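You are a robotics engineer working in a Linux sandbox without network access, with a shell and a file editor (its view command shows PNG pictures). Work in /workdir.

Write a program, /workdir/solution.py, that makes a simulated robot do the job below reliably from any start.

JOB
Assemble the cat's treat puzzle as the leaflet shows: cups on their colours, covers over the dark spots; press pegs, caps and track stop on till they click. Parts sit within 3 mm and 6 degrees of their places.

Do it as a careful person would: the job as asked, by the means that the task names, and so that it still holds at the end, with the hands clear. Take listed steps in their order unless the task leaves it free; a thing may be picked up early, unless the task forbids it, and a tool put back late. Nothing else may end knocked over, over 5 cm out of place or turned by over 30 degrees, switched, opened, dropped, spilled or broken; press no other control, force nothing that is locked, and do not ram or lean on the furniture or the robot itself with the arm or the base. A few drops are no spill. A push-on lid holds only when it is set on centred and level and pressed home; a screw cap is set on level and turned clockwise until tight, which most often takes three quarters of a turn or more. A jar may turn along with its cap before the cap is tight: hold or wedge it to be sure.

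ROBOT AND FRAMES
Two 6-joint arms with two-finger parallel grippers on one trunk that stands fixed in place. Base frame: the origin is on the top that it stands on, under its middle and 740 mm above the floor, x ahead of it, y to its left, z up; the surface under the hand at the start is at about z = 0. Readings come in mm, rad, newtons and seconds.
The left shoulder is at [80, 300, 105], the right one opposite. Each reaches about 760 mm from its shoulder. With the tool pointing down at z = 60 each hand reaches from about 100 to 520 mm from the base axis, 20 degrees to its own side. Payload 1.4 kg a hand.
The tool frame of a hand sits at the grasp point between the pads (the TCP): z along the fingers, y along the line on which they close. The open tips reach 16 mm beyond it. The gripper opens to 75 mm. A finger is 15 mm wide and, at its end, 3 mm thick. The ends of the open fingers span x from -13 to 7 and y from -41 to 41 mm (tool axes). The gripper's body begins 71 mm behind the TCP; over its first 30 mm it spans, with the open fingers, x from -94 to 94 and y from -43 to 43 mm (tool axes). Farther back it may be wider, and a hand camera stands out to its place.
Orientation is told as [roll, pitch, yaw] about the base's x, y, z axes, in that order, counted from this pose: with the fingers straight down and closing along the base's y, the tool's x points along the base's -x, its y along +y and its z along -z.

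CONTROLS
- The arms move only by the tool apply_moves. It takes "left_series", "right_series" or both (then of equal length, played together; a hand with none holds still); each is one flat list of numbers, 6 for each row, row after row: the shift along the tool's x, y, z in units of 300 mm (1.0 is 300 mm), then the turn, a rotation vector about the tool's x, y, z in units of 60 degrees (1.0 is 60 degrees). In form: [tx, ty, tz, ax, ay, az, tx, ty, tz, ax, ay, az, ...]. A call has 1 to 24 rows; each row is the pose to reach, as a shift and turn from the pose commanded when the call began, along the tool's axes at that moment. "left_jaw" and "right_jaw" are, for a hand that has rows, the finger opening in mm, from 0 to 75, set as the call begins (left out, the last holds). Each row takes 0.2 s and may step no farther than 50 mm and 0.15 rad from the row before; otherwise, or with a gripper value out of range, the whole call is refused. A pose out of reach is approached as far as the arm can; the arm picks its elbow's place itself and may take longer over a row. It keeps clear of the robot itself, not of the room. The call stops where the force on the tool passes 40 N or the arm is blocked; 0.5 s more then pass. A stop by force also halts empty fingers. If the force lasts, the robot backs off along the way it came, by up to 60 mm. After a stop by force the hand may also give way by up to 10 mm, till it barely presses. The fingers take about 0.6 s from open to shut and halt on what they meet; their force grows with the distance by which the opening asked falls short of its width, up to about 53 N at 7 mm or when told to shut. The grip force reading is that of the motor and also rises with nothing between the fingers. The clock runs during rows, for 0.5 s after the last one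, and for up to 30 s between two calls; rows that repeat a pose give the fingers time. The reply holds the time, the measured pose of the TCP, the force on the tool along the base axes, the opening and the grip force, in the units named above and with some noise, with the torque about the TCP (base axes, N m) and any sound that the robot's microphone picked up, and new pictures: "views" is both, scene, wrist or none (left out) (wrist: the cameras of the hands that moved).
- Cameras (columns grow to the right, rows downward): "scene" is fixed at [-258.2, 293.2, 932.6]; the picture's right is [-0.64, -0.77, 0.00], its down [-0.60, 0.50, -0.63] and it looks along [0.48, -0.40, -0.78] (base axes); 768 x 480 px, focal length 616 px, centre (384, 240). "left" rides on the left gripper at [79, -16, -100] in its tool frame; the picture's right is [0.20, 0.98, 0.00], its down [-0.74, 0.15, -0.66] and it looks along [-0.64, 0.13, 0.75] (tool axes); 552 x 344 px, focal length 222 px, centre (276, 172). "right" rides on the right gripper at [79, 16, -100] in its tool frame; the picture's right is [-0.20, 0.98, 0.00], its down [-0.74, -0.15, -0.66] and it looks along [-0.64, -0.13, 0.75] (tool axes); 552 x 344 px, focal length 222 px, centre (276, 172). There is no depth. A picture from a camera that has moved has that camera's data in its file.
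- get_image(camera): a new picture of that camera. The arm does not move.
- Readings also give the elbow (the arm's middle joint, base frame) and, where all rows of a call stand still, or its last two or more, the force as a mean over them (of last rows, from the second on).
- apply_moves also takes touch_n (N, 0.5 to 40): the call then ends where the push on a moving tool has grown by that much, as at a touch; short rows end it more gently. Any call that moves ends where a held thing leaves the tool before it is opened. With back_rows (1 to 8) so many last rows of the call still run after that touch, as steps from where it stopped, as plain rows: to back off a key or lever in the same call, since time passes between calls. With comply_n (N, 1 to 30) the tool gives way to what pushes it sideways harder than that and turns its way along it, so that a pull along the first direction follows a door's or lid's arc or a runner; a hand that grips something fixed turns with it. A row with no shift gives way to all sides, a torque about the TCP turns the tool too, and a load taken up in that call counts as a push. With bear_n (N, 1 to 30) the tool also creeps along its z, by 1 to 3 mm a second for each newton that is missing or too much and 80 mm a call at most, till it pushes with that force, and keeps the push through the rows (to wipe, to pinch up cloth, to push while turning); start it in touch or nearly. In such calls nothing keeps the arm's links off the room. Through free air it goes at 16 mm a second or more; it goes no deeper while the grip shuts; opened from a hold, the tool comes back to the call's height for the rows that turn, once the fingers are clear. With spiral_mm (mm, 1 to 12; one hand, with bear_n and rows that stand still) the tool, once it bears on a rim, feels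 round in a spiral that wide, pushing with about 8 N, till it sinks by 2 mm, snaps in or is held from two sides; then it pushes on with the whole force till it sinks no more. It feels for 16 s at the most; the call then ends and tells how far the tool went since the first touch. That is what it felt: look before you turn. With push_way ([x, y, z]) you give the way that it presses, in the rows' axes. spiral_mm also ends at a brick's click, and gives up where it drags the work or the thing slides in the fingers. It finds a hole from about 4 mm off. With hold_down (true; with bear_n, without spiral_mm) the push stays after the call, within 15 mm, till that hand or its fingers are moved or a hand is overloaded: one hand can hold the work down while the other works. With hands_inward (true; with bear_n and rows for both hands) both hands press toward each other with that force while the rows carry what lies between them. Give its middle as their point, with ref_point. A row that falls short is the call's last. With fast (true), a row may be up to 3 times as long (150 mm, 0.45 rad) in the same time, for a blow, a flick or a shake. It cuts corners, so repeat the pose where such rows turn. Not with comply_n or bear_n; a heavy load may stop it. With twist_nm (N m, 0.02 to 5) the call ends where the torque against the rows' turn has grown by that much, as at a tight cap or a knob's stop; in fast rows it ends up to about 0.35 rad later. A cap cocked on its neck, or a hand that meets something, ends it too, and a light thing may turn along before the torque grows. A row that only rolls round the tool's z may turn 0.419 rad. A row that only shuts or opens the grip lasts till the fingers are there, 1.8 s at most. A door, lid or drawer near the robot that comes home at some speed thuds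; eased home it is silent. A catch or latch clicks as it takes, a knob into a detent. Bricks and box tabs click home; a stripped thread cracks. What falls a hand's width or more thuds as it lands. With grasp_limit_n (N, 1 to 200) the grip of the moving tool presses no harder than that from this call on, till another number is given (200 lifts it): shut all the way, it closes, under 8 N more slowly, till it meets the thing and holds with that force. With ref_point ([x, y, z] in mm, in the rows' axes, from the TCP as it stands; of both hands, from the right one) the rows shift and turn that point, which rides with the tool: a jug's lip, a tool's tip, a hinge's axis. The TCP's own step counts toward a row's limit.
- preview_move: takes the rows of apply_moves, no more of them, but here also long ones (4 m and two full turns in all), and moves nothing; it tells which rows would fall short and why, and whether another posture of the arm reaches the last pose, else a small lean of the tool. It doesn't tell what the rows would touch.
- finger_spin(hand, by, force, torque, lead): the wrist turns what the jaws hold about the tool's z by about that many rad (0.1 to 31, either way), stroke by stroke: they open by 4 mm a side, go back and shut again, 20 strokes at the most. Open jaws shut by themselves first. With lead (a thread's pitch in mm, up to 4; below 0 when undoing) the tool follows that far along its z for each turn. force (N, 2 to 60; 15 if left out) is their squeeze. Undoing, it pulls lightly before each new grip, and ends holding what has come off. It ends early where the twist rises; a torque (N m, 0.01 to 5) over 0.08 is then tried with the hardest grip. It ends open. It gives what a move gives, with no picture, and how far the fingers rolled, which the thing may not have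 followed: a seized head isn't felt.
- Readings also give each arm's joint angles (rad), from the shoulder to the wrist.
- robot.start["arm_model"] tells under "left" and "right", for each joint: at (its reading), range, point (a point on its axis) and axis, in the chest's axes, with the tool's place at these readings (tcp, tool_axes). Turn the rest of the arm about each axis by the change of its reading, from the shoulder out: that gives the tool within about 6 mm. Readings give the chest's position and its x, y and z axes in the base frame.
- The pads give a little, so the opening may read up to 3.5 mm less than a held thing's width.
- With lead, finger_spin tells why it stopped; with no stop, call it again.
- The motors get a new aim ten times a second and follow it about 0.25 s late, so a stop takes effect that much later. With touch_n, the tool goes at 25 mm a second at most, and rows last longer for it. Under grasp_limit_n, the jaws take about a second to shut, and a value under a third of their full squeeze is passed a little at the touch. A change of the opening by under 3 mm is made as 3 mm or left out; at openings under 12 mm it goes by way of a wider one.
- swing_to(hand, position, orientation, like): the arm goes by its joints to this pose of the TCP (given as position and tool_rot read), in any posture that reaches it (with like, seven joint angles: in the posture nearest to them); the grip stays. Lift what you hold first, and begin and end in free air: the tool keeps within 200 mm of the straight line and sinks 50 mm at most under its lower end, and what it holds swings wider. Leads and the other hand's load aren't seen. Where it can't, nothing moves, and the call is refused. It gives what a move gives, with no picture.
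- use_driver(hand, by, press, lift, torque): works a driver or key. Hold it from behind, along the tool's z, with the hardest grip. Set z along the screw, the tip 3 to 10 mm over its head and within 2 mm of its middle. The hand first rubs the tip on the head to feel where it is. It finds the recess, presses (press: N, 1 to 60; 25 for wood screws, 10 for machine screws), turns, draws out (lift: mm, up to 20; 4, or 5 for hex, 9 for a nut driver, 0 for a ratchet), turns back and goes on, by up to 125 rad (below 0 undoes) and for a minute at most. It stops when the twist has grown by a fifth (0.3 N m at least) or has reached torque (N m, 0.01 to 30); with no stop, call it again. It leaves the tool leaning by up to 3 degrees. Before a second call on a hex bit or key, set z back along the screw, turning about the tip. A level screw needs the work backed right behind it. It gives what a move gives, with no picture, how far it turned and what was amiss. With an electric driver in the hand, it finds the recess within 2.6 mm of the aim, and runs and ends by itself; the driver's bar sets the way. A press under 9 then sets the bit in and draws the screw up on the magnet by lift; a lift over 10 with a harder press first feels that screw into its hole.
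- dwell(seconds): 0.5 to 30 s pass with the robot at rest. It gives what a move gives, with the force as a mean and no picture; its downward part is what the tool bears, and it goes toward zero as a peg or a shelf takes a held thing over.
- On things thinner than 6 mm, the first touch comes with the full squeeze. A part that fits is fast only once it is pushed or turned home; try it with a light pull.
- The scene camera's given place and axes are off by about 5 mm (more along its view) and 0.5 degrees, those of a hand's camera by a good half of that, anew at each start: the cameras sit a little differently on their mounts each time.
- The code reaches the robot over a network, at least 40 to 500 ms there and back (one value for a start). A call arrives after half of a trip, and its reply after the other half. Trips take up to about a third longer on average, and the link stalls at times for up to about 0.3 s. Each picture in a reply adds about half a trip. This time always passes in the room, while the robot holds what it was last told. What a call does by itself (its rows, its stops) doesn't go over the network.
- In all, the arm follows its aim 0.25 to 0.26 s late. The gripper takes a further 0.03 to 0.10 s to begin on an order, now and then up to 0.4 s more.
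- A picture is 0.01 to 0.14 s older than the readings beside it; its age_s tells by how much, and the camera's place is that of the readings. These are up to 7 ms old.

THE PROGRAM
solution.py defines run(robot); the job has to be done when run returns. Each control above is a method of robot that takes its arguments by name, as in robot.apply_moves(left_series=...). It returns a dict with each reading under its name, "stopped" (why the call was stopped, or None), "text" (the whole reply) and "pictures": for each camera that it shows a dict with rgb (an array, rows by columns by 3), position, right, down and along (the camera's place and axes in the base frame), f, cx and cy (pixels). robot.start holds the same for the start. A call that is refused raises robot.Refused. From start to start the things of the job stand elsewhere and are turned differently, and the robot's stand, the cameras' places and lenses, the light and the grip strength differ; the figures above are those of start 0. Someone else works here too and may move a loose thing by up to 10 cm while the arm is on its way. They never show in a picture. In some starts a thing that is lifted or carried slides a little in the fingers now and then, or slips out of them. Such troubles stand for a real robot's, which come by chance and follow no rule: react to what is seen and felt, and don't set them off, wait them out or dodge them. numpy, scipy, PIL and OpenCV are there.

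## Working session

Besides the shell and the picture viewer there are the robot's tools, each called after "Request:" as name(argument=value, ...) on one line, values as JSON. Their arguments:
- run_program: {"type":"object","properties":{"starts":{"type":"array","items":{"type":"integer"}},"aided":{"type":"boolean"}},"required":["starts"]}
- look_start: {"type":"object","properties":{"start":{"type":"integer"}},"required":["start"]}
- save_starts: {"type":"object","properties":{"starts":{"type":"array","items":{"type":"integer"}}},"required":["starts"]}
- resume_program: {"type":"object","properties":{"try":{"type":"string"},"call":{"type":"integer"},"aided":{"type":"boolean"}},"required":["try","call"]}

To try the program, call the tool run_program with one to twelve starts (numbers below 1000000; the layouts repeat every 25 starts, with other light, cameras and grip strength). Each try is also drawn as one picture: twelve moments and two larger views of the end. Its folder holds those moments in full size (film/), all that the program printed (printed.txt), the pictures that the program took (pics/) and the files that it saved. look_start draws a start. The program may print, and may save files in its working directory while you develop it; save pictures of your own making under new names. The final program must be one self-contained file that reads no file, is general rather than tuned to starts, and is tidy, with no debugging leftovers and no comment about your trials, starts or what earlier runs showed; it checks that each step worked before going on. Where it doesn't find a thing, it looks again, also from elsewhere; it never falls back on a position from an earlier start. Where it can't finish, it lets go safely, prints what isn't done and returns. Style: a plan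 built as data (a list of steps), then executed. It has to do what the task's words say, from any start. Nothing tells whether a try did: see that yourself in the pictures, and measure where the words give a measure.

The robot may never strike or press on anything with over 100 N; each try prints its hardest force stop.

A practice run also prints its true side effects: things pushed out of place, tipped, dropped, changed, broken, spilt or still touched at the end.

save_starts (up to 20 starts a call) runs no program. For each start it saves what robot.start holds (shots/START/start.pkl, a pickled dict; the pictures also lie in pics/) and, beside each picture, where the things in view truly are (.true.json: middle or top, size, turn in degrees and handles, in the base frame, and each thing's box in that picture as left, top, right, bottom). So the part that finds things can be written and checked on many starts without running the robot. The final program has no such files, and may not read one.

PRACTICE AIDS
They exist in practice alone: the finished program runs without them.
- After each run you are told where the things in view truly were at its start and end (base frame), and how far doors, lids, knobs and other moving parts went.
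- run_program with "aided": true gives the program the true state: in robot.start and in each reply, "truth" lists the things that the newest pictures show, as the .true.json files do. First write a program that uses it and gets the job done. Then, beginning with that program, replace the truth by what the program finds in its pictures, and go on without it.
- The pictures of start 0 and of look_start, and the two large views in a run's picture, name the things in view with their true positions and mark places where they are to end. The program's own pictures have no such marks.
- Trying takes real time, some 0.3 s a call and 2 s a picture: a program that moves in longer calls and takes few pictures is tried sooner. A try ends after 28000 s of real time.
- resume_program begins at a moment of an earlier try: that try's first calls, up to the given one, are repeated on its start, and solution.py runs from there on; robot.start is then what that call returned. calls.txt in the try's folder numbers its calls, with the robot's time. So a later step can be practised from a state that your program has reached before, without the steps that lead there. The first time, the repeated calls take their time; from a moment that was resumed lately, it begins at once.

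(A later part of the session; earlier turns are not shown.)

```bash
cd /workdir/src; wc -l *.py; cat kin.py see.py
```

```text
  261 arm.py
   66 find.py
  125 handle.py
  115 kin.py
   57 models.py
  121 plan.py
  115 room.py
  231 see.py
  107 spot.py
   75 survey.py
  117 world.py
 1390 total
import numpy as np
from scipy.spatial.transform import Rotation

# ---------------------------------------------------------------- poses and arm kinematics
DOWN = np.diag([-1.0, 1.0, -1.0])
ARM_BASE = {"left": np.array([60.0, 300.0]), "right": np.array([60.0, -300.0])}
UPPER, FORE, FORE_BEND, WRIST = 264.0, 252.24, 0.2402, 74.0
TCP_FROM_WRIST = np.array([44.0, 0.0, 166.3])
JOINT_LOW = np.array([-2.58, -1.535, 0.035, -1.535, -1.535, -2.059])
JOINT_HIGH = np.array([2.58, 2.059, 3.054, 1.535, 1.535, 2.059])
deg = np.radians


def rot(axis, angle):
    """Rotation matrices about a coordinate axis (0, 1 or 2), for one angle or an array of them."""
    angle = np.asarray(angle, float)
    i, j = (axis + 1) % 3, (axis + 2) % 3
    m = np.zeros(angle.shape + (3, 3))
    m[..., axis, axis] = 1
    m[..., i, i] = m[..., j, j] = np.cos(angle)
    m[..., j, i] = np.sin(angle)
    m[..., i, j] = -m[..., j, i]
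    return m


def pose(position=(0, 0, 0), rotation=np.eye(3)):
    position, rotation = np.asarray(position, float), np.asarray(rotation, float)
    t = np.zeros(np.broadcast_shapes(position.shape[:-1], rotation.shape[:-2]) + (4, 4))
    t[..., :3, :3], t[..., :3, 3], t[..., 3, 3] = rotation, position, 1
    return t


def inv(t):
    return np.linalg.inv(t)


def carry(t, points):
    """Points given in the frame t, in the frame that t is given in."""
    return np.asarray(points, float) @ np.swapaxes(t[..., :3, :3], -1, -2) + (t[..., None, :3, 3] if t.ndim > 2 else t[:3, 3])


def twist(v):
    """The pose for a shift v[:3] and a rotation vector v[3:]."""
    return pose(v[..., :3], Rotation.from_rotvec(v[..., 3:]).as_matrix())


def untwist(t):
    return np.r_[t[:3, 3], Rotation.from_matrix(t[:3, :3]).as_rotvec()]


def shifted(t, shift):
    t = t.copy()
    t[..., :3, 3] += shift
    return t


def unit(v):
    return v / np.maximum(np.linalg.norm(v, axis=-1, keepdims=True), 1e-12)


def wrap(angle):
    return (angle + np.pi) % (2 * np.pi) - np.pi


def tool_axes(yaw, lean=0.0):
    """Fingers down, turned by yaw; a positive lean raises the camera's side."""
    return rot(2, yaw) @ rot(1, lean) @ DOWN


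def arm_frames(hand, q):
    """Shoulder, elbow and wrist pitch points, and the tool pose, for joint angles q (..., 6)."""
    q = np.asarray(q, float)
    pitch = q[..., 1] + q[..., 2] + q[..., 3]
    out = np.stack([np.cos(q[..., 0]), np.sin(q[..., 0]), 0 * pitch], -1)
    up = np.array([0.0, 0.0, 1.0])

    def link(length, angle):
        return length * (np.sin(angle)[..., None] * out + np.cos(angle)[..., None] * up)

    shoulder = np.r_[ARM_BASE[hand], 105.0] + 20 * out
    elbow = shoulder + link(UPPER, q[..., 1])
    knuckle = elbow + link(FORE, q[..., 1] + q[..., 2] - FORE_BEND)
    axes = rot(2, q[..., 0]) @ rot(1, pitch - np.pi) @ rot(0, q[..., 4]) @ DOWN @ rot(2, q[..., 5])
    return shoulder, elbow, knuckle, pose(knuckle + link(WRIST, pitch) + axes @ TCP_FROM_WRIST, axes)


def forward(hand, q):
    return arm_frames(hand, q)[3]


def joints_for(hand, t):
    """Joint angles for tool poses t (..., 4, 4); NaN where the arm is too short."""
    axes = t[..., :3, :3]
    centre = t[..., :3, 3] - axes @ TCP_FROM_WRIST
    d = centre[..., :2] - ARM_BASE[hand]
    turn = np.arctan2(d[..., 1], d[..., 0])
    local = rot(2, -turn) @ axes
    pitch = np.arctan2(local[..., 0, 2], local[..., 2, 2]) % (2 * np.pi)
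    side = np.arcsin(np.clip(local[..., 1, 2], -1, 1))
    rest = DOWN @ rot(0, -side) @ rot(1, np.pi - pitch) @ local
    roll = np.arctan2(rest[..., 1, 0], rest[..., 0, 0])
    r = np.hypot(d[..., 0], d[..., 1]) - 20 - WRIST * np.sin(pitch)
    z = centre[..., 2] - 105 - WRIST * np.cos(pitch)
    c = (r * r + z * z - UPPER ** 2 - FORE ** 2) / (2 * UPPER * FORE)
    bend = np.arccos(np.where(np.abs(c) < 1, c, np.nan))
    lean = np.arctan2(r, z) - np.arctan2(FORE * np.sin(bend), UPPER + FORE * np.cos(bend))
    elbow = bend + FORE_BEND
    return np.stack([turn, lean, elbow, pitch - lean - elbow, side, roll], -1)


def joint_margin(q):
    """How far (rad) the nearest joint is from its end; negative when out of reach."""
    room = np.minimum(q - JOINT_LOW, JOINT_HIGH - q)
    room[..., 2] = np.minimum(room[..., 2], q[..., 2] - FORE_BEND - 0.3)
    return np.nan_to_num(room.min(-1), nan=-1.0)
import cv2
from kin import *

# ---------------------------------------------------------------- pictures and outline fitting
HUES = {  # hue, half width of the hue band, least saturation
    "red": (0, 10, 0.42), "orange": (21, 8, 0.56), "yellow": (46, 12, 0.55), "green": (128, 26, 0.33),
    "teal": (177, 18, 0.36), "blue": (222, 14, 0.46), "purple": (267, 22, 0.33), "wood": (33, 12, 0.24)}


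def ramp(x, low, high):
    return np.clip((x - low) / (high - low), 0, 1)


def hsv_of(rgb):
    return cv2.cvtColor(np.ascontiguousarray(rgb, np.float32).reshape(-1, 1, 3), cv2.COLOR_RGB2HSV).reshape(rgb.shape)


def likeness(hsv, colour):
    """From 0 to 1: how much these pixels look like the named colour."""
    hue, sat, val = np.moveaxis(hsv, -1, 0)
    if colour == "white":
        return ramp(sat, 0.34, 0.2) * ramp(val, 0.2, 0.35)
    if colour == "black":
        return ramp(val, 0.36, 0.22) * ramp(sat * val, 0.11, 0.06)
    if colour == "brown":
        return ramp(val, 0.72, 0.55) * ramp(np.abs((hue - 22 + 180) % 360 - 180), 35, 20) * ramp(sat, 0.1, 0.2)
    centre, width, least = HUES[colour]
    off = np.abs((hue - centre + 180) % 360 - 180)
    return ramp(off, width + 4, width - 1) * ramp(sat, least - 0.07, least + 0.05) * ramp(val, 0.03, 0.07)


class Picture:
    """One picture with its lens data; `place` is the camera's pose in the base frame as it is read."""

    def __init__(self, shot):
        self.rgb = shot["rgb"].astype(np.float32) / 255
        self.soft = cv2.GaussianBlur(self.rgb, (0, 0), 0.6)
        self.hsv = hsv_of(self.soft)
        self.f, self.centre = shot["f"], np.array([shot["cx"], shot["cy"]]) - 0.5
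        axes = Rotation.from_matrix(np.c_[shot["right"], shot["down"], shot["along"]]).as_matrix()
        self.place = pose(shot["position"], axes)
        self.height, self.width = self.rgb.shape[:2]
        self.hidden = np.zeros((self.height, self.width), np.uint8)

    def project(self, points):
        return points[..., :2] / np.maximum(points[..., 2:], 8.0) * self.f + self.centre

    def rays(self, pixels):
        pixels = np.asarray(pixels, float)
        return np.concatenate([(pixels - self.centre) / self.f, np.ones(pixels.shape[:-1] + (1,))], -1)

    def inside(self, pixels, margin=0):
        return ((pixels >= margin) & (pixels <= np.array([self.width, self.height]) - 1 - margin)).all(-1)

    def at(self, image, pixels):
        p = np.round(pixels).astype(int)
        return image[np.clip(p[..., 1], 0, self.height - 1), np.clip(p[..., 0], 0, self.width - 1)]

    def sample(self, pixels):
        p = pixels.astype(np.float32)
        return cv2.remap(self.soft, p[..., 0], p[..., 1], cv2.INTER_LINEAR, borderMode=cv2.BORDER_REPLICATE)

    def hull(self, points):
        """Indices and pixels of the outline of a convex body given in the camera's frame."""
        pixels = self.project(points)
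        order = cv2.convexHull(pixels.astype(np.float32), returnPoints=False)[:, 0]
        return order, pixels[order]

    def cover(self, bodies):
        """How many of these convex bodies (camera frame) cover each pixel."""
        count = np.zeros((self.height, self.width), np.uint8)
        for points in bodies:
            if points[:, 2].max() > 8:
                corners = self.hull(points)[1]
                low = np.maximum(corners.min(0), 0).astype(int)
                high = np.minimum(corners.max(0) + 2, (self.width, self.height)).astype(int)
                if (high > low).all():
                    patch = np.zeros((high - low)[::-1], np.uint8)
                    cv2.fillConvexPoly(patch, np.round((corners - low) * 8).astype(np.int32), 1, shift=3)
                    count[low[1]:high[1], low[0]:high[0]] += patch
        return count


class Shape:
    """A convex body or a flat mark of one colour, with the colour that surrounds it if that is known."""

    def __init__(self, points, colour, around=None, solid=True, weight=1.0, hole=None):
        self.points, self.colour, self.around = np.asarray(points, float), colour, around
        self.solid, self.weight, self.hole = solid, weight, hole


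def lathe(profile, centre=(0, 0), sides=28):
    """Corners of a round body from (radius, z) pairs."""
    a = np.arange(sides) * 2 * np.pi / sides
    grow = 2 / (1 + np.cos(np.pi / sides))
    return np.array([(centre[0] + grow * r * np.cos(t), centre[1] + grow * r * np.sin(t), z) for r, z in profile for t in a])


def block(xs, ys, zs):
    return np.array([(x, y, z) for x in xs for y in ys for z in zs], float)


def outline(picture, shapes, t, hidden, spacing=2.5):
    """Visible outline samples of the shapes at the pose t: points in their frame, image normals, shape numbers."""
    bodies = [carry(t, s.points) for s in shapes]
    count = picture.cover([b for b, s in zip(bodies, shapes) if s.solid])
    points, normals, owners = [np.zeros((0, 3))], [np.zeros((0, 2))], [np.zeros(0, int)]
    for n, (shape, body) in enumerate(zip(shapes, bodies)):
        if shape.weight == 0 or body[:, 2].min() < 10:
            continue
        order, corners = picture.hull(body)
        if len(order) < 3 or (corners.max(0) < 0).any() or (corners.min(0) > (picture.width, picture.height)).any():
            continue
        step = np.roll(corners, -1, 0) - corners
        length = np.maximum(np.linalg.norm(step, axis=1), 1e-6)
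        ends = np.cumsum(length)
        along = np.linspace(0, ends[-1], int(np.clip(ends[-1] / spacing, 8, 260)), endpoint=False)
        k = np.searchsorted(ends, along, side="right")
        a, b = order[k], order[(k + 1) % len(order)]
        part = 1 - (ends[k] - along) / length[k]
        part = part * body[a, 2] / np.maximum(part * body[a, 2] + (1 - part) * body[b, 2], 1e-6)
        p = shape.points[a] + part[:, None] * (shape.points[b] - shape.points[a])
        normal = np.c_[step[k, 1], -step[k, 0]] / length[k, None]
        pixels = picture.project(carry(t, p))
        keep = picture.inside(pixels, 3) & (picture.at(hidden, pixels) == 0)
        if shape.hole is not None:
            keep &= picture.at(picture.cover([carry(t, shape.hole)]), pixels - 0.5 * normal) > 0
            normal = -normal
        else:
            keep &= picture.at(count, pixels + 2.2 * normal) == 0
            if not shape.solid:
                keep &= picture.at(count, pixels - 2.0 * normal) == 0
        points.append(p[keep])
        normals.append(normal[keep])
        owners.append(np.full(keep.sum(), n))
    return np.concatenate(points), np.concatenate(normals), np.concatenate(owners)


def edge_scores(picture, shapes, pixels, normals, owners, reach):
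    """For steps of half a pixel along each normal: how well an edge of the expected colours fits there."""
    steps = np.arange(-2 * reach - 4, 2 * reach + 5) / 2
    rgb = picture.sample(pixels[:, None] + steps[:, None] * normals[:, None])
    hsv = hsv_of(rgb)
    slope = np.linalg.norm(rgb[:, 5:-3] - rgb[:, 3:-5], axis=-1) / (0.25 + (hsv[:, :-8, 2] + hsv[:, 8:, 2]) / 2)
    fits = np.zeros(slope.shape, np.float32)
    kinds = [(s.colour, s.around) for s in shapes]
    for colour, around in set(kinds):
        rows = np.array([k == (colour, around) for k in kinds])[owners]
        inner, outer = hsv[rows, :-8], hsv[rows, 8:]
        like = likeness(hsv[rows], colour)
        if colour in ("brown", "black"):
            fit = like[:, :-8] * ramp(inner[..., 2] / (outer[..., 2] + 1e-3), 0.85, 0.68)
        elif colour == "white" and around is None:
            lighter = np.maximum(ramp(inner[..., 2] - outer[..., 2], 0.0, 0.06), ramp(outer[..., 1] - inner[..., 1], 0.1, 0.2))
            fit = like[:, :-8] * np.maximum(lighter, 0.3)
        else:
            fit = like[:, :-8] * (1 - 0.9 * like[:, 8:])
        fits[rows] = fit * (likeness(outer, around) if around else 1)
    return steps[4:-4], slope, fits


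def find_edges(picture, shapes, pixels, normals, owners, reach):
    """The offset along each normal to its best edge, and how good that edge is."""
    steps, slope, fits = edge_scores(picture, shapes, pixels, normals, owners, reach)
    peak = np.zeros(slope.shape, bool)
    peak[:, 1:-1] = (slope[:, 1:-1] >= slope[:, :-2]) & (slope[:, 1:-1] > slope[:, 2:])
    quality = np.sqrt(ramp(slope, 0.015, 0.25)) * fits * peak
    best = np.clip((quality * (1 - 0.45 * (steps / reach) ** 2)).argmax(1), 1, len(steps) - 2)
    rows = np.arange(len(best))
    before, here, after = slope[rows, best - 1], slope[rows, best], slope[rows, best + 1]
    fine = np.clip(0.5 * (before - after) / np.minimum(before - 2 * here + after, -1e-6), -0.5, 0.5)
    return steps[best] + fine / 2, quality[rows, best]


class Fit:
    """A fitted pose in the camera's frame, its covariance (own frame), and how much of the outline bears it out."""

    def __init__(self, t, cov, agree, seen):
        self.t, self.cov, self.agree, self.seen = t, cov, agree, seen
        self.share = agree / max(seen, 1)


def fit_outline(picture, shapes, guess, spread, reaches=(6, 4, 2.5, 2), start=None, hidden=None, noise=1.2):
    """Move the shapes onto their edges. `spread` is the guess's covariance, or its six standard deviations."""
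    hidden = picture.hidden if hidden is None else hidden
    spread = np.asarray(spread, float)
    prior = np.linalg.inv(spread) if spread.ndim == 2 else np.diag(spread ** -2.0)
    t, info, agree, seen = (guess if start is None else start), prior, 0, 0
    weights = np.array([s.weight for s in shapes])
    for reach in reaches:
        points, normals, owners = outline(picture, shapes, t, hidden)
        seen = len(points)
        if seen < 6:
            return Fit(t, np.linalg.inv(prior), 0, seen)
        pixels = picture.project(carry(t, points))
        offsets, quality = find_edges(picture, shapes, pixels, normals, owners, reach)
        edges = pixels + offsets[:, None] * normals
        for width in (reach, reach / 2, max(reach / 4, 0.5)):
            seen_at = carry(t, points)
            miss = ((edges - picture.project(seen_at)) * normals).sum(1)
            pull = np.c_[normals, -(normals * seen_at[:, :2]).sum(1) / seen_at[:, 2]] * (picture.f / seen_at[:, 2:]) @ t[:3, :3]
            jacobian = np.c_[pull, np.cross(points, pull)]
            w = weights[owners] * ramp(quality, 0.05, 0.6) / (1 + (miss / width) ** 2) ** 2 / noise ** 2
            info = prior + jacobian.T @ (w[:, None] * jacobian)
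            t = t @ twist(np.linalg.solve(info, jacobian.T @ (w * miss) - prior @ untwist(inv(guess) @ t)))
        agree = int(((np.abs(miss) < 1.1) & (quality > 0.15)).sum())
    return Fit(t, np.linalg.inv(info), agree, seen)


def slide_onto_edges(picture, shapes, t, reach, hidden=None, turns=(0.0,)):
    """Shift and turn the shapes across the picture, by up to `reach` pixels, to where their outline fits best."""
    points, normals, owners = outline(picture, shapes, t, picture.hidden if hidden is None else hidden, 3.5)
    if len(points) < 6:
        return t
    seen_at = carry(t, points)
    pixels = picture.project(seen_at)
    _, slope, fits = edge_scores(picture, shapes, pixels, normals, owners, reach)
    quality = cv2.GaussianBlur((np.sqrt(ramp(slope, 0.015, 0.25)) * fits).astype(np.float32), (11, 1), 1 + reach / 10)
    line = np.linspace(-reach, reach, 2 * min(int(reach), 14) + 1)
    shifts = np.stack(np.meshgrid(line, line), -1).reshape(-1, 2)
    shifts = shifts[np.hypot(*shifts.T) <= reach]
    middle = seen_at.mean(0)
    options = []
    for turn in turns:
        turned = pose(middle) @ twist(np.r_[0, 0, 0, turn * unit(middle)]) @ pose(-middle)
        flow = picture.project(carry(turned, seen_at)) - pixels
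        index = np.clip(np.round(2 * (shifts @ normals.T + (flow * normals).sum(1) + reach)).astype(int), 0, 4 * reach)
        total = quality[np.arange(len(points)), index].sum(1)
        options.append((total.max(), shifts[total.argmax()], turned))
    _, shift, turned = max(options, key=lambda o: o[0])
    return shifted(turned @ t, np.r_[shift * middle[2] / picture.f, 0])
```

```bash
cd /workdir/src; cat models.py arm.py
```

```text
from see import *

# ---------------------------------------------------------------- the puzzle and the gripper, in mm
BOARD_TOP = 30.0
WELLS = {"red": (-146, 64), "yellow": (-86, 64), "green": (-26, 64), "blue": (34, 64)}
POSTS = [(-150, 0), (-50, 0)]
TRACK = -64.0
STOP_HOLE = (10.5, TRACK)
PINS = [(122, 32)] + [(122 + 42 * np.cos(a), 32 + 42 * np.sin(a)) for a in deg(30 + 60 * np.arange(6))]


def oval(centre, half):
    return lathe([(1, 0)], sides=20) * (*half, 1) + (*centre, 0)


def board_shapes():
    """The bare board. Its frame has z = 0 on the top face and x along the track toward the open end."""
    marks = [(lathe([(27.9, 0)], place, 48), colour) for colour, place in WELLS.items()]
    marks += [(lathe([(11.8, 0)], (u + 44, v)), "brown") for u, v in POSTS]
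    marks += [(lathe([(10.9, 0)], (u, TRACK)), "brown") for u in (-143, -83, -23)]
    marks += [(lathe([(11.1, 0)], STOP_HOLE), "brown"), (oval((145.2, -74.7), (9.2, 8.4)), "brown")]
    marks += [(oval(toe, (3.8, 5.0)), "brown") for toe in [(150.3, -56.9), (139.9, -56.9), (158.3, -65), (132, -65)]]
    white = [lathe(profile, post, 16) for post in POSTS for profile in ([(6.4, 0), (6.4, 7.7)], [(3.9, 7.7), (3.9, 15.5), (2.9, 16.5)])]
    white += [lathe([(3.9, 0), (3.9, 6.8), (2.9, 7.8)], pin, 16) for pin in PINS]
    white += [block((-166.2, -3.9), (TRACK + side * inner, TRACK + side * 28.2), heights)
              for side in (-1, 1) for inner, heights in ((13, (7.3, 10.3)), (22, (0, 7.3)))]
    white += [block((-178, -166.2), (TRACK - 28.2, TRACK + 28.2), (0, 9.4))]
    return ([Shape(points, colour, "wood", solid=False) for points, colour in marks] + [Shape(points, "white", "wood") for points in white]
            + [Shape(block((-180, 180), (-100, 100), (-BOARD_TOP, 0)), "wood", solid=False, weight=0.4)])


def part_bodies(kind):
    """The convex pieces of a part; its origin is the middle of its underside (of a cover: under its hole)."""
    if kind == "slider":
        flange = np.r_[block((-22, 22), (-17, 17), (0, 5.5)), block((-19, 19), (-20, 20), (0, 5.5))]
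        return [flange, block((-22, 22), (-11.5, 11.5), (5.5, 12)), lathe([(9, 12), (9, 31), (8, 32)])]
    if kind == "cover":
        return [lathe([(15, 0), (15, 8)]), block((0, 44), (-9, 9), (0, 7.4)), lathe([(17, 0), (17, 7.2)], (44, 0)),
                lathe([(6.8, 7.2), (6.8, 25), (5.8, 26)], (44, 0))]
    return [lathe({"cap": [(11, 0), (11, 13.5), (8.4, 18)], "cup": [(22, 0), (22, 44)], "stop": [(10, 0), (10, 42)],
                   "peg": [(9, 0), (8.8, 9), (8.1, 30), (6.5, 37)]}[kind])]


FINGER = np.array([  # z, x on the camera's side, x on the far side, outer y, inner y on the camera's side, inner y on the far side
    (17.9, 3.6, -2.8, 2.3, 0, 0), (14.9, 5.2, -5.6, 2.8, 0, 0), (3.9, 5.6, -14.7, 4.8, 0, -0.2), (-8.1, 4.7, -25.8, 7.2, -0.8, 0.4),
    (-28.1, 4.9, -46.2, 14.8, 1.1, 2.2), (-53.1, 4.3, -79.9, 26.4, 4, 1.9), (-61.1, 3.9, -92, 26, 5, 2.3)])


def gripper_shapes(opening):
    """Both fingers and the gripper's body, in the tool's frame."""
    shapes = [Shape(block((8, -94), (-55, 55), (-62, -110)), "black", weight=0)]
    for side in (-1, 1):
        rings = np.array([[(near, outer, z), (near, near_in, z), (far, 0.8 * outer, z), (far, far_in, z)]
                          for z, near, far, outer, near_in, far_in in FINGER])
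        rings = (rings + (0, opening / 2, 0)) * (1, side, 1)
        shapes += [Shape(rings[a:b].reshape(-1, 3), "black") for a, b in ((0, 3), (2, 4), (3, 5), (4, 7))]
    return shapes
from models import *

# ---------------------------------------------------------------- where the hands really are, and moving them
HANDS = ("left", "right")
PLAY = np.array([3.3, 0.6, 0.3, 0.5, 0.6, 1.5]) / 1000  # half the backlash of each joint
STICTION = np.array([4.5, 9.0, 8.5, 6.0, 7.0, 7.5]) / 1000  # how far each joint trails its command
STIFFNESS = np.array([80.0, 80.0, 80.0, 40.0, 10.0, 10.0]) * 1000  # N mm per rad


def read_pose(reply, hand):
    return pose(reply[hand + "_position"], Rotation.from_euler("xyz", reply[hand + "_tool_rot"]).as_matrix() @ DOWN)


def gravity(hand, q):
    """The moment of the arm's weight about each joint, in rough units."""
    shoulder, elbow, knuckle, t = arm_frames(hand, np.asarray(q)[..., None, :] + np.r_[np.zeros((1, 6)), np.eye(6) * 1e-4])
    heights = (0.75 * shoulder + 1.25 * elbow + knuckle)[..., 2] + t[..., 2, :] @ (0.4 * np.r_[-TCP_FROM_WRIST, 1] + (-32, 0, -80, 0.8))
    return (heights[..., :1] - heights[..., 1:]) * 100


def jacobian(hand, q, point):
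    """How a point that rides with the tool shifts, and the tool turns, for each joint (base axes)."""
    t = forward(hand, q + np.r_[np.zeros((1, 6)), np.eye(6) * 1e-5])
    places = t[:, :3] @ np.r_[point, 1]
    return np.c_[places[1:] - places[0], Rotation.from_matrix(t[1:, :3, :3] @ t[0, :3, :3].T).as_rotvec()].T * 1e5


class Gauge:
    """A Kalman filter for what the readings leave out, learnt from pictures of the board and of the fingers.

    For each hand: joint offsets, sag, backlash, a remainder that fades as the arm moves, and the camera's mount.
    Last come the board's x, y and yaw."""

    LOCAL = 0.002

    def __init__(self, start):
        self.mounts = {hand: inv(read_pose(start, hand)) @ Picture(start["pictures"][hand]).place for hand in HANDS}
        mean = np.r_[np.zeros(6), 0, 0.0004, 0.0028, 0.0105, -0.0055, 0, PLAY, np.zeros(12)]
        spread = np.r_[[0.035] * 6, 1e-6, 0.0006, 0.001, 0.004, 0.004, 1e-6, 0.0004 + PLAY / 4, [self.LOCAL] * 6, [3.0] * 3, [0.006] * 3]
        self.x, self.cov = np.r_[mean, mean, 0, 0, 0], np.diag(np.r_[spread, spread, 10, 10, 0.04] ** 2)

    def terms(self, hand, x=None):
        x = self.x if x is None else x
        return [x[..., k:k + 6] for k in 30 * HANDS.index(hand) + 6 * np.arange(5)]

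    def error(self, hand, load, slack, x=None):
        offset, sag, play, local, _ = self.terms(hand, x)
        return offset + sag * load - play * slack + local

    def mount(self, hand, x=None):
        return self.mounts[hand] @ twist(self.terms(hand, x)[4])

    def board(self, x=None):
        x = self.x if x is None else x
        return pose(x[..., -3:] * (1, 1, 0) + (0, 0, BOARD_TOP), rot(2, x[..., -1]))

    def set_board(self, x, y, yaw):
        self.x[-3:] = x, y, yaw
        self.cov[-3:], self.cov[:, -3:] = 0, 0
        self.cov[-3:, -3:] = np.diag([10.0, 10.0, 0.04]) ** 2

    def loosen_board(self, by):
        self.cov[-3:, -3:] += np.diag([by, by, by / 150]) ** 2

    def moved(self, hand, turned):
        """Let the local remainder fade after the joints have turned by that much."""
        keep = np.exp(-(turned + 0.3 * turned.max() + 0.004) / 0.5)
        k = 30 * HANDS.index(hand) + 18 + np.arange(6)
        self.x[k] *= keep
        self.cov[k] *= keep[:, None]
        self.cov[:, k] *= keep
        self.cov[k, k] += self.LOCAL ** 2 * (1 - keep ** 2)

    def expect(self, model, x=None):
        """The pose that a model of the state gives, and its slope."""
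        x = self.x if x is None else x
        t = model(x)
        near = inv(t) @ model(x + np.eye(len(x)) * 1e-5)
        return t, np.c_[near[:, :3, 3], Rotation.from_matrix(near[:, :3, :3]).as_rotvec()].T * 1e5

    def learn(self, model, guess, spread, fit):
        """Take in an outline fit that began at `guess` with the covariance `spread`."""
        told = np.linalg.inv(fit.cov) - np.linalg.inv(spread)
        pull = np.linalg.solve(spread, untwist(inv(guess) @ fit.t))
        prior, x = np.linalg.inv(self.cov), self.x
        for _ in range(3 if np.linalg.norm(fit.t[:3, 3] - guess[:3, 3]) > 2 else 1):
            t, slope = self.expect(model, x)
            info = prior + slope.T @ told @ slope
            x = x + np.linalg.solve(info, slope.T @ (pull - told @ untwist(inv(fit.t) @ t)) - prior @ (x - self.x))
        cov = np.linalg.inv(info)
        self.x, self.cov = x, (cov + cov.T) / 2

    def learn_touch(self, model, height):
        """Take in that the point which the model gives lies at this height."""
        t, slope = self.expect(model)
        h = t[2, :3] @ slope[:3]
        gain = self.cov @ h / (h @ self.cov @ h + 0.4 ** 2)
        self.x, self.cov = self.x + gain * (height - t[2, 3]), self.cov - np.outer(gain, h @ self.cov)


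class Stance:
    """An arm's readings at one moment, and its true poses then, as the gauge's state x tells them."""

    def __init__(self, gauge, hand, read, slack):
        self.gauge, self.hand, self.read, self.slack, self.load = gauge, hand, read, slack, gravity(hand, read)

    def joints(self, x=None):
        return self.read + self.gauge.error(self.hand, self.load, self.slack, x)

    def tool(self, x=None):
        return forward(self.hand, self.joints(x))

    def camera(self, x=None):
        return self.tool(x) @ self.gauge.mount(self.hand, x)


class Arm:
    """One arm, moved along paths of true joint angles; makes up for sag, friction and backlash."""

    def __init__(self, robot, hand, gauge):
        self.robot, self.hand, self.gauge = robot, hand, gauge
        self.read = joints_for(hand, read_pose(robot.start, hand))
        self.slack, self.heading = np.zeros(6), np.zeros(6)
        self.aim = self.read + self.droop(self.read)
        self.lag = np.c_[np.zeros(6), STICTION]
        self.lag_cov = np.tile(np.diag([0.008, 0.002]) ** 2, (6, 1, 1))
        self.opening = self.jaw = robot.start[hand + "_opening"]
        self.reply, self.halted = robot.start, False

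    def droop(self, q):
        return gravity(self.hand, q) * (0, 0, 0.0035, 0, -0.015, 0) + (0, 0, -0.02, 0, 0, 0)

    @property
    def q(self):
        return self.stance().joints()

    @property
    def tool(self):
        return self.stance().tool()

    def stance(self):
        return Stance(self.gauge, self.hand, self.read.copy(), self.slack.copy())

    def commands(self, path):
        """Joint commands that drag the joints along a path of true angles."""
        load = gravity(self.hand, path)
        centre, band = self.lag.T
        slack, at, trail = self.slack, self.q, self.aim - self.read - self.droop(self.read) - centre
        out = []
        for q, droop, weight in zip(path, self.droop(path), load):
            go = np.abs(q - at) > 0.0005
            slack, trail = np.where(go, np.sign(q - at), slack), np.where(go, np.sign(q - at) * band, trail)
            at = np.where(go, q, at)
            out.append(at - self.gauge.error(self.hand, weight, slack) + droop + centre + trail)
        return np.array(out)

    def send(self, aims, jaw=None, look=False, free=True, **options):
        """Play joint commands as rows, in as many calls as that takes; a stop ends it."""
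        aims = self.within_limits(np.asarray(aims))
        self.jaw = self.jaw if jaw is None else float(np.clip(jaw, 0, 75))
        for first in range(0, len(aims), 24):
            batch = aims[first:first + 24]
            rows = [untwist(t) / np.repeat([300, np.pi / 3], 3) for t in inv(forward(self.hand, self.aim)) @ forward(self.hand, batch)]
            asked = {self.hand + "_series": np.ravel(rows).tolist(), **options}
            if jaw is not None and first == 0:
                asked[self.hand + "_jaw"] = self.jaw
            if look and first + 24 >= len(aims):
                asked["views"] = "wrist"
            reply = self.robot.apply_moves(**asked)
            self.halted = bool(reply["stopped"]) or "out of reach" in reply["text"]
            self.take(reply, batch, free and not self.halted)
            if self.halted or "bear_n" in options:
                self.aim = self.read + self.droop(self.read) + self.lag[:, 0]
                self.lag_cov[:, 0, 0] += 0.01 ** 2
                break
        return reply

    def within_limits(self, aims):
        """The same commands with rows put in between where a step would be too long."""
        out = [self.aim]
        for aim in aims:
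            step = untwist(inv(forward(self.hand, out[-1])) @ forward(self.hand, aim))
            count = int(max(np.linalg.norm(step[:3]) / 48, np.linalg.norm(step[3:]) / 0.144)) + 1
            out += list(np.linspace(out[-1], aim, count + 1)[1:])
        return np.array(out[1:])

    def take(self, reply, aims, free):
        """Follow the backlash through the rows, and learn how the joints trail their commands."""
        read = joints_for(self.hand, read_pose(reply, self.hand))
        centre, band = self.lag.T
        at, heading, turned = self.read, np.zeros(6), np.zeros(6)
        pulled = aims - self.droop(aims) - centre if free else []
        for k, aim in enumerate(list(pulled) + [read]):
            now = np.clip(at, aim - band, aim + band) if k < len(pulled) else read
            if k < len(pulled):
                heading = np.where(np.abs(now - at) > 0.0003, np.sign(now - at), heading)
            if k != len(pulled) - 1:
                self.slack = np.clip(self.slack + (now - at) / PLAY, -1, 1)
                turned, at = turned + np.abs(now - at), now
        self.gauge.moved(self.hand, turned)
        self.lag_cov[:, 0, 0] += 0.0005 ** 2 + np.minimum(turned.max(), 0.5) * 0.004 ** 2
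        trail = aims[-1] - read - self.droop(read)
        for j in np.flatnonzero(heading):
            h = np.array([1, heading[j]])
            gain = self.lag_cov[j] @ h / (h @ self.lag_cov[j] @ h + 0.001 ** 2)
            self.lag[j] += gain * np.clip(trail[j] - h @ self.lag[j], -0.02, 0.02)
            self.lag_cov[j] -= np.outer(gain, h @ self.lag_cov[j]) - np.diag([0, 0.0002 ** 2])
        self.lag[:, 1] = np.clip(self.lag[:, 1], STICTION / 3, STICTION * 2)
        self.aim, self.read, self.reply, self.opening = aims[-1], read, reply, reply[self.hand + "_opening"]

    def paced(self, path, speed):
        """Rows along a dense path: `speed` mm a row at the most, easing in and out."""
        path = np.r_[[self.q], path]
        t = forward(self.hand, path)
        turns = Rotation.from_matrix(np.swapaxes(t[:-1, :3, :3], 1, 2) @ t[1:, :3, :3]).magnitude()
        steps = np.maximum(np.linalg.norm(np.diff(t[:, :3, 3], axis=0), axis=1), np.maximum(turns, np.abs(np.diff(path, axis=0)).max(1) * 0.6) * 320)
        along = np.r_[0, np.cumsum(steps + 1e-9)]
        count = int(along[-1] / speed + 1.6)
        pace = np.minimum(np.minimum(np.arange(count) + 1, 2 * (count - np.arange(count)) - 1), 3.0 if count > 2 else 1.5)
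        pace[-1] = min(pace[-1], 1)
        marks = np.cumsum(pace) / pace.sum() * along[-1]
        return np.stack([np.interp(marks, along, column) for column in path.T], -1)

    def follow(self, path, speed=42, rest=0, **options):
        aims = self.commands(self.paced(path, speed))
        return self.send(np.r_[aims, np.tile(aims[-1], (rest, 1))], **options)

    def line(self, target, start=None):
        """True joint angles along the straight way to a tool pose."""
        start = self.tool if start is None else start
        turn = Rotation.from_matrix(start[:3, :3].T @ target[:3, :3]).as_rotvec()
        share = np.linspace(0, 1, int(np.linalg.norm(target[:3, 3] - start[:3, 3]) / 8 + np.linalg.norm(turn) * 20) + 2)[1:, None]
        return joints_for(self.hand, pose(start[:3, 3] + share * (target - start)[:3, 3], start[:3, :3] @ Rotation.from_rotvec(share * turn).as_matrix()))

    def stay(self, rows=1, **options):
        return self.send(np.tile(self.aim, (rows, 1)), **options)

    def miss(self, target, point):
        """How far a point that rides with the tool is from its place at the target pose, and the turn that is missing."""
        now = self.tool
        return np.r_[carry(target, point) - carry(now, point), Rotation.from_matrix(target[:3, :3] @ now[:3, :3].T).as_rotvec()]

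    def nudge(self, target, point, rows=2, **options):
        """One short move that takes the point to its place at the target pose; the wrist rests if it can."""
        q, miss = self.q, self.miss(target, point)
        slope = jacobian(self.hand, q, point)
        step = np.linalg.solve(slope, miss)
        step[3:] *= np.abs(step[3:]) > 0.007
        step[:3] = np.linalg.solve(slope[:3, :3], miss[:3] - slope[:3, 3:] @ step[3:])
        self.send(self.commands(q + step * np.minimum(np.arange(1, rows + 1) / max(rows - 1, 1), 1)[:, None]), **options)

    def settle(self, target, point, within=0.4, tries=4, **options):
        """Nudge the point until it is there; gives the distance that is left."""
        for _ in range(tries):
            miss = self.miss(target, point)
            if np.linalg.norm(miss[:3]) < within and np.linalg.norm(miss[3:]) < 0.015:
                break
            self.nudge(target, point, **options)
            if self.halted:
                break
        return np.linalg.norm(self.miss(target, point)[:3])
```

```bash
cd /workdir/src; cat find.py world.py spot.py
```

```text
from arm import *

# ---------------------------------------------------------------- finding the board and the leaflet
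BOARD = board_shapes()


def plan_view(picture, camera, xs, ys, height):
    """What the picture shows of a level plane, on a grid: colours, and whether each point is in sight."""
    seen_at = carry(inv(camera), np.stack(np.meshgrid(xs, ys, [height], indexing="ij"), -1)[:, :, 0].reshape(-1, 3))
    pixels = picture.project(seen_at).reshape(len(xs), len(ys), 2)
    return picture.sample(pixels), picture.inside(pixels) & (seen_at[:, 2] > 8).reshape(pixels.shape[:2]) & (picture.at(picture.hidden, pixels) == 0)


def match_board(picture, camera, yaws):
    """Score, x, y and yaw of the best match of the board's colours, seen from above."""
    cell = 4.0
    xs, ys = np.arange(-150, 800, cell), np.arange(-750, 750, cell)
    rgb, seen = plan_view(picture, camera, xs, ys, BOARD_TOP)
    hsv = hsv_of(rgb)
    maps = {colour: (likeness(hsv, colour) * seen).astype(np.float32) for colour in (*WELLS, "wood", "white")}
    grid = np.stack(np.meshgrid(*[np.arange(-56, 57) * cell] * 2, indexing="ij"), -1)
    best = (-1.0, 0.0, 0.0, 0.0)
    for yaw in yaws:
        u, v = np.moveaxis(grid @ rot(2, yaw)[:2, :2], -1, 0)
        outside = np.maximum(np.abs(u) - 180, np.abs(v) - 100)
        rails = (np.abs(np.abs(v - TRACK) - 21) < 8) & (np.abs(u + 88) < 88)
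        stamps = {colour: np.abs(np.hypot(u - at[0], v - at[1]) - 22) < 7 for colour, at in WELLS.items()}
        wood = (outside < 0) & ~rails & ~sum(np.hypot(u - at[0], v - at[1]) < 28 for at in WELLS.values()).astype(bool)
        rim = (outside > 6) & (outside < 22)
        stamps = {colour: stamp / stamp.sum() for colour, stamp in stamps.items()}
        stamps["white"], stamps["wood"] = rails / rails.sum() - 0.7 * wood / wood.sum(), 3 * wood / wood.sum() - 1.5 * rim / rim.sum()
        score = sum(cv2.matchTemplate(maps[colour], stamp.astype(np.float32), cv2.TM_CCORR) for colour, stamp in stamps.items()) / 8
        i, j = np.unravel_index(score.argmax(), score.shape)
        best = max(best, (float(score[i, j]), xs[i + 56], ys[j + 56], yaw))
    return best


LEAFLET = np.array([[int(c) for c in row] for row in """
    0111122212122222121111122223 0121012222122222231111121222 1000012200012421111232111242 0000000100111111232122343222
    0154200001354312455434555542 1667763113454434444444445554 0025763124444413445432346554 1000110111234411123431113454
    2110014300112321111332111242 1232101111001111111111011122 2455532125410001110123244111 2445443344443200343224465211
    2344443102343113334444344311 1113444100011002334344333101 2243244100420000024555433000 1022000004876310016888777640
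    1046610156667775115778777740 1344431135676777515777777740 1134442000136775114666777750 1111221101011341114444666620
    """.split()], float)  # how dark the print is, in squares of 15 mm


def match_leaflet(views, board_y):
    """The pose of the middle of the leaflet's lower edge, from (picture, camera) pairs, and how well the print matches there."""
    up, across = np.meshgrid(292.5 - 15 * np.arange(20), 202.5 - 15 * np.arange(28), indexing="ij")
    sheet = np.stack([up * np.cos(deg(62)), across, up * np.sin(deg(62))], -1).reshape(-1, 3)
    best = np.array([540.0, board_y, 0.0])
    for steps, counts, blur in (((14, 14, 0.09), (6, 16, 4), 9), ((5, 5, 0.03), (4, 4, 4), 5), ((2, 2, 0.01), (3, 3, 3), 5)):
        tries = best + block(*[np.arange(-n, n + 1) * step for step, n in zip(steps, counts)])
        points = carry(pose(tries * (1, 1, 0), rot(2, tries[:, 2])), sheet).astype(np.float32)
        score, weight = np.zeros(len(tries)), 0.0
        for picture, camera in views:
            sigma = blur * picture.f / np.linalg.norm(camera[:3, 3] - (best[0] + 70, best[1], 130))
            dark = cv2.GaussianBlur(1 - picture.rgb[..., 2], (0, 0), sigma)
            pixels = picture.project(carry(inv(camera), points))
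            seen = picture.inside(pixels) & (picture.at(picture.hidden, pixels) == 0)
            count = seen.sum(1, keepdims=True) + 1e-6
            a, b = [(v - (v * seen).sum(1, keepdims=True) / count) * seen for v in (picture.at(dark, pixels), LEAFLET.ravel())]
            score += (a * b).sum(1) / np.sqrt((a * a).sum(1) * (b * b).sum(1) + 1e-6) * count[:, 0]
            weight += count[:, 0]
        best = tries[(score / np.sqrt(weight + 200)).argmax()]
    return pose(best * (1, 1, 0), rot(2, best[2])), (score / (weight + 100)).max()
from find import *

# ---------------------------------------------------------------- what is known of the table
PARKED = np.array([0.0, -0.35, 1.25, 1.2, 0.0, 0.0])
KINDS = {  # where the fingers hold it, its width there, its length, the squeeze (N), and how many turns look alike
    "slider": ((0, 0, 20), 18, 32, 200, 2), "stop": ((0, 0, 28), 20, 42, 200, 24), "cover": ((44, 0, 15.5), 13.6, 26, 200, 1),
    "cap": ((0, 0, 8), 22, 18, 200, 24), "peg": ((0, 0, 25), 16.6, 37, 200, 24), "cup": ((0, 0, 33), 44, 44, 18, 24)}


class Part:
    """A part: its pose `t` in the base frame, or in the board's frame once it is mounted."""

    def __init__(self, kind, colour, t=None):
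        self.kind, self.colour, self.t = kind, colour, t
        self.shapes = [Shape(points, colour) for points in part_bodies(kind)]
        self.points = np.concatenate([s.points for s in self.shapes])
        grip, self.width, self.length, self.squeeze, self.symmetry = KINDS[kind]
        self.grip, self.round = np.array(grip, float), self.symmetry == 24
        self.mounted = False

    def resting(self, place, yaw, tilt):
        """Its pose on the table with the grip point over `place`, tipped by `tilt` toward `yaw`."""
        axes = rot(2, yaw) @ rot(1, tilt)
        height = -((self.points - self.grip) @ rot(1, tilt)[2]).min()
        place = np.asarray(place, float)[..., :2]
        return pose(np.concatenate([place, np.full(place.shape[:-1] + (1,), height)], -1) - axes @ self.grip, axes)

    def rests(self, fallen):
        """The poses in which it may lie on the table."""
        lying = {"peg": 94, "stop": 90}.get(self.kind)
        tilts = (0, lying or 90, 180) if fallen else (0, lying) if lying else (0,)
        turns = {tilt: 24 if tilt % 180 else 24 // self.symmetry for tilt in tilts}
        return [self.resting((0, 0), k * np.pi / 12, deg(tilt)) for tilt, count in turns.items() for k in range(count)]


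def in_own_axes(t, shift, turn):
    """A covariance in the pose's own axes, from standard deviations along and about the outer axes."""
    axes = np.kron(np.eye(2), t[:3, :3])
    return axes.T @ np.diag(np.r_[np.broadcast_to(shift, 3), np.broadcast_to(turn, 3)] ** 2) @ axes


class World:
    def __init__(self, robot):
        self.robot = robot
        self.gauge = Gauge(robot.start)
        self.arms = {hand: Arm(robot, hand, self.gauge) for hand in HANDS}
        self.parts = []
        self.leaflet = []

    def leaflet_bodies(self):
        """The leaning leaflet as steps, with a margin."""
        return [carry(t, block((z * 0.53 - 22, 200), (-222, 222), (z + 10,))) for z in range(0, 270, 10) for t in self.leaflet]

    def gripper_mask(self, picture, hand, opening):
        tool = inv(self.gauge.mount(hand))
        return cv2.dilate(picture.cover([carry(tool, s.points) for s in gripper_shapes(opening)]), np.ones((5, 5), np.uint8))

    def picture(self, arm, held=()):
        """The hand's newest picture, with the gripper and what it holds masked out."""
        if arm.hand not in arm.reply["pictures"]:
            arm.stay(look=True)
        picture = Picture(arm.reply["pictures"][arm.hand])
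        picture.stance = arm.stance()
        tool = inv(self.gauge.mount(arm.hand))
        picture.gripper = self.gripper_mask(picture, arm.hand, arm.opening)
        picture.hidden = cv2.dilate(picture.gripper | picture.cover([carry(tool, points) for points in held]), np.ones((7, 7), np.uint8))
        return picture

    def sight_fingers(self, arm, picture):
        """Learn where the camera sits from where it sees the fingers."""
        def model(x):
            return inv(self.gauge.mount(arm.hand, x))

        guess, slope = self.gauge.expect(model)
        spread = slope @ self.gauge.cov @ slope.T
        fit = fit_outline(picture, gripper_shapes(arm.opening), guess, spread, (10, 6, 4, 2.5, 2), hidden=0 * picture.hidden, noise=2.5)
        if fit.share > 0.55:
            self.gauge.learn(model, guess, spread, fit)
        return fit

    def fit_board(self, picture, reach=0):
        """Fit the board's outline in a hand's picture; with a reach (pixels), it may lie that far off."""
        def model(x):
            return inv(picture.stance.camera(x)) @ self.gauge.board(x)

        shapes = BOARD + [Shape(carry(p.t, s.points), p.colour, weight=0) for p in self.parts if p.mounted for s in p.shapes]
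        guess, slope = self.gauge.expect(model)
        spread = slope @ self.gauge.cov @ slope.T
        if reach == np.inf:
            camera = picture.stance.camera()
            _, x, y, yaw = match_board(picture, camera, self.gauge.x[-1] + deg(np.arange(-12, 13, 3)))
            fit = fit_outline(picture, shapes, guess, spread, (12, 9, 6, 4, 2.5, 2), inv(camera) @ pose((x, y, BOARD_TOP), rot(2, yaw)))
        elif reach:
            start = slide_onto_edges(picture, shapes, guess, reach, turns=deg([-4, -2, 0, 2, 4]))
            fit = fit_outline(picture, shapes, guess, spread, (9, 6, 4, 2.5, 2), start)
        else:
            fit = fit_outline(picture, shapes, guess, spread)
        fit.lesson, fit.trusted = (model, guess, spread), fit.agree >= 60 and fit.share > 0.45
        return fit

    def sight_board(self, picture, reach=0):
        fit = self.fit_board(picture, reach)
        if fit.trusted:
            self.gauge.learn(*fit.lesson, fit)
        return fit

    def sight_part(self, picture, part, t, shift, turn, reach=0):
        """Fit a part near the pose t (base frame), given how far off that may be."""
        def model(x):
            return inv(picture.stance.camera(x)) @ t

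        guess, slope = self.gauge.expect(model)
        spread = slope @ self.gauge.cov @ slope.T + in_own_axes(t, shift, turn)
        start = slide_onto_edges(picture, part.shapes, guess, reach, picture.gripper) if reach else guess
        fit = fit_outline(picture, part.shapes, guess, spread, (5, 3, 2, 2), start, picture.gripper)
        fit.pose = picture.stance.camera() @ fit.t
        return fit
from world import *

# ---------------------------------------------------------------- spotting loose parts
KIND_OF = {"teal": "slider", "black": "stop", "purple": "cover", "white": "cap", "orange": "peg", **dict.fromkeys(WELLS, "cup")}


def rod(a, b, radius):
    """A box round the line from a to b: its pose and half sizes."""
    along = unit(np.subtract(b, a) + 1e-6)
    across = unit(np.cross(along, (0.3, 0.9, 0.1)))
    return pose(np.add(a, b) / 2, np.c_[across, np.cross(along, across), along]), (radius, radius, np.linalg.norm(np.subtract(b, a)) / 2 + radius / 2)


def scenery(world, hand, q):
    """Boxes round the robot and the leaflet."""
    boxes = [rod((28, 0, 0), (-112, 0, 400), 32), rod((0, 0, 0), (0, 0, 60), 52)]
    boxes += [(t @ pose(rotation=rot(1, deg(28))) @ pose((0, 0, 150)), (7, 215, 154)) for t in world.leaflet]
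    for name, base in ARM_BASE.items():
        shoulder, elbow, knuckle, tool = arm_frames(name, q if name == hand else PARKED)
        boxes += [(pose((*base, 0)), (43, 106, 12)), rod((*base, 20), (*base, 110), 52), rod(shoulder, elbow, 45), rod(elbow, knuckle, 50)]
        if name != hand:
            boxes.append(rod(knuckle, tool[:3, 3], 95))
    return boxes


def behind(picture, camera, boxes):
    """Which pixels look at one of the boxes."""
    rays = picture.rays(np.stack(np.meshgrid(np.arange(0.5, picture.width, 2), np.arange(0.5, picture.height, 2)), -1)).astype(np.float32)
    hit = np.zeros(rays.shape[:2], bool)
    for t, half in boxes:
        local = inv(t) @ camera
        ways = rays @ local[:3, :3].T.astype(np.float32) + 1e-9
        ends = [(side * np.array(half) - local[:3, 3]).astype(np.float32) / ways for side in (-1, 1)]
        hit |= np.maximum(np.minimum(*ends).max(-1), 0) < np.maximum(*ends).min(-1)
    return cv2.resize(hit.astype(np.uint8), (picture.width, picture.height), interpolation=cv2.INTER_NEAREST)


def on_plane(picture, camera, pixel, height):
    way = camera[:3, :3] @ picture.rays(pixel)
    return camera[:3, 3] + way * (height - camera[2, 3]) / min(way[2], -1e-3)


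def colour_mask(picture, colour, hidden):
    """The pixels that may belong to a part of this colour; white and black are judged against their surroundings."""
    if colour not in ("white", "black"):
        return (likeness(picture.hsv, colour) > 0.4) & (hidden == 0)
    value = picture.hsv[..., 2]
    grey = cv2.inpaint(cv2.resize((value * 255).astype(np.uint8), None, fx=0.25, fy=0.25), hidden[::4, ::4], 2, cv2.INPAINT_TELEA)
    ratio = value * 255 / (cv2.resize(cv2.medianBlur(grey, 25), value.shape[::-1]) + 1.0)
    if colour == "white":
        mask = (ratio > 1.1) & (picture.hsv[..., 1] < 0.33)
    else:
        mask = (ratio < 0.55) & (picture.hsv[..., 1] * value < 0.1)
    return cv2.morphologyEx((mask & (hidden == 0)).astype(np.uint8), cv2.MORPH_OPEN, np.ones((3, 3), np.uint8)) > 0


def overlap(picture, part, seen_at, blob, hidden, corner):
    """How well the part's shadow image covers a blob in a window, and how far the blob's middle lies from its middle."""
    drawn = np.zeros(blob.shape, np.uint8)
    for shape in part.shapes:
        pixels = picture.hull(carry(seen_at, shape.points))[1] - corner
        cv2.fillConvexPoly(drawn, np.round(pixels * 8).astype(np.int32), 1, shift=3)
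    whole = drawn.sum()
    drawn = (drawn > 0) & (hidden == 0)
    if drawn.sum() < max(0.45 * whole, 8):
        return 0.0, np.zeros(2)
    return (drawn & blob).sum() / (drawn | blob).sum(), (np.argwhere(blob).mean(0) - np.argwhere(drawn).mean(0))[::-1]


def spot(world, picture, colours, fallen=False):
    """The loose parts of these colours that a picture shows; with `fallen`, in any way of lying."""
    camera = picture.stance.camera()
    board = [(world.gauge.board() @ pose((0, 0, -14)), (184, 104, 18)), (world.gauge.board() @ pose((-88, TRACK, 5)), (94, 32, 8))]
    hidden = picture.hidden | behind(picture, camera, scenery(world, picture.stance.hand, picture.stance.joints()) + board)
    hidden = cv2.copyMakeBorder((hidden > 0).astype(np.uint8), 60, 60, 60, 60, cv2.BORDER_CONSTANT, value=1)
    found = []
    for colour in colours:
        mask = colour_mask(picture, colour, hidden[60:-60, 60:-60])
        count, labels, stats, middles = cv2.connectedComponentsWithStats(cv2.morphologyEx(mask.astype(np.uint8), cv2.MORPH_CLOSE, np.ones((3, 3), np.uint8)))
        labels = np.pad(labels, 60)
        for n in range(1, count):
            part = Part(KIND_OF[colour], colour)
            place = on_plane(picture, camera, middles[n], 12)
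            far = np.linalg.norm(place - camera[:3, 3])
            scale = picture.f / carry(inv(camera), place)[2]
            size = stats[n, 4] / scale ** 2 / np.ptp(part.points, axis=0)[[0, 2]].prod()
            if not (far < 520 and camera[2, 3] > 0.33 * far and -60 < place[0] < 725 and 0.2 < size < 4 and stats[n, 4] > 30):
                continue
            corner, pad = stats[n, :2], min(int(25 * scale), 60)
            window = np.s_[corner[1] + 60 - pad:corner[1] + 60 + stats[n, 3] + pad, corner[0] + 60 - pad:corner[0] + 60 + stats[n, 2] + pad]
            blob, tries = labels[window] == n, []
            for t in part.rests(fallen):
                pixel = middles[n]
                for _ in range(2):
                    middle = carry(t, part.points).mean(0)
                    t = shifted(t, on_plane(picture, camera, pixel, middle[2]) - middle)
                    score, off = overlap(picture, part, inv(camera) @ t, blob, hidden[window], corner - pad)
                    pixel = pixel + off
                tries.append((score, t))
            tries.sort(key=lambda o: -o[0])
            fits = [world.sight_part(picture, part, t, (5, 5, 0.3), (0.003, 0.003, 0.2)) for score, t in tries[:4] if score > max(0.45, tries[0][0] - 0.1)]
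            if fits:
                fit = max(fits, key=lambda f: f.agree * f.share)
                part.t, part.far, part.fit = fit.pose, far, fit
                part.match = overlap(picture, part, fit.t, blob, hidden[window], corner - pad)[0]
                found.append(part)
    return found
```

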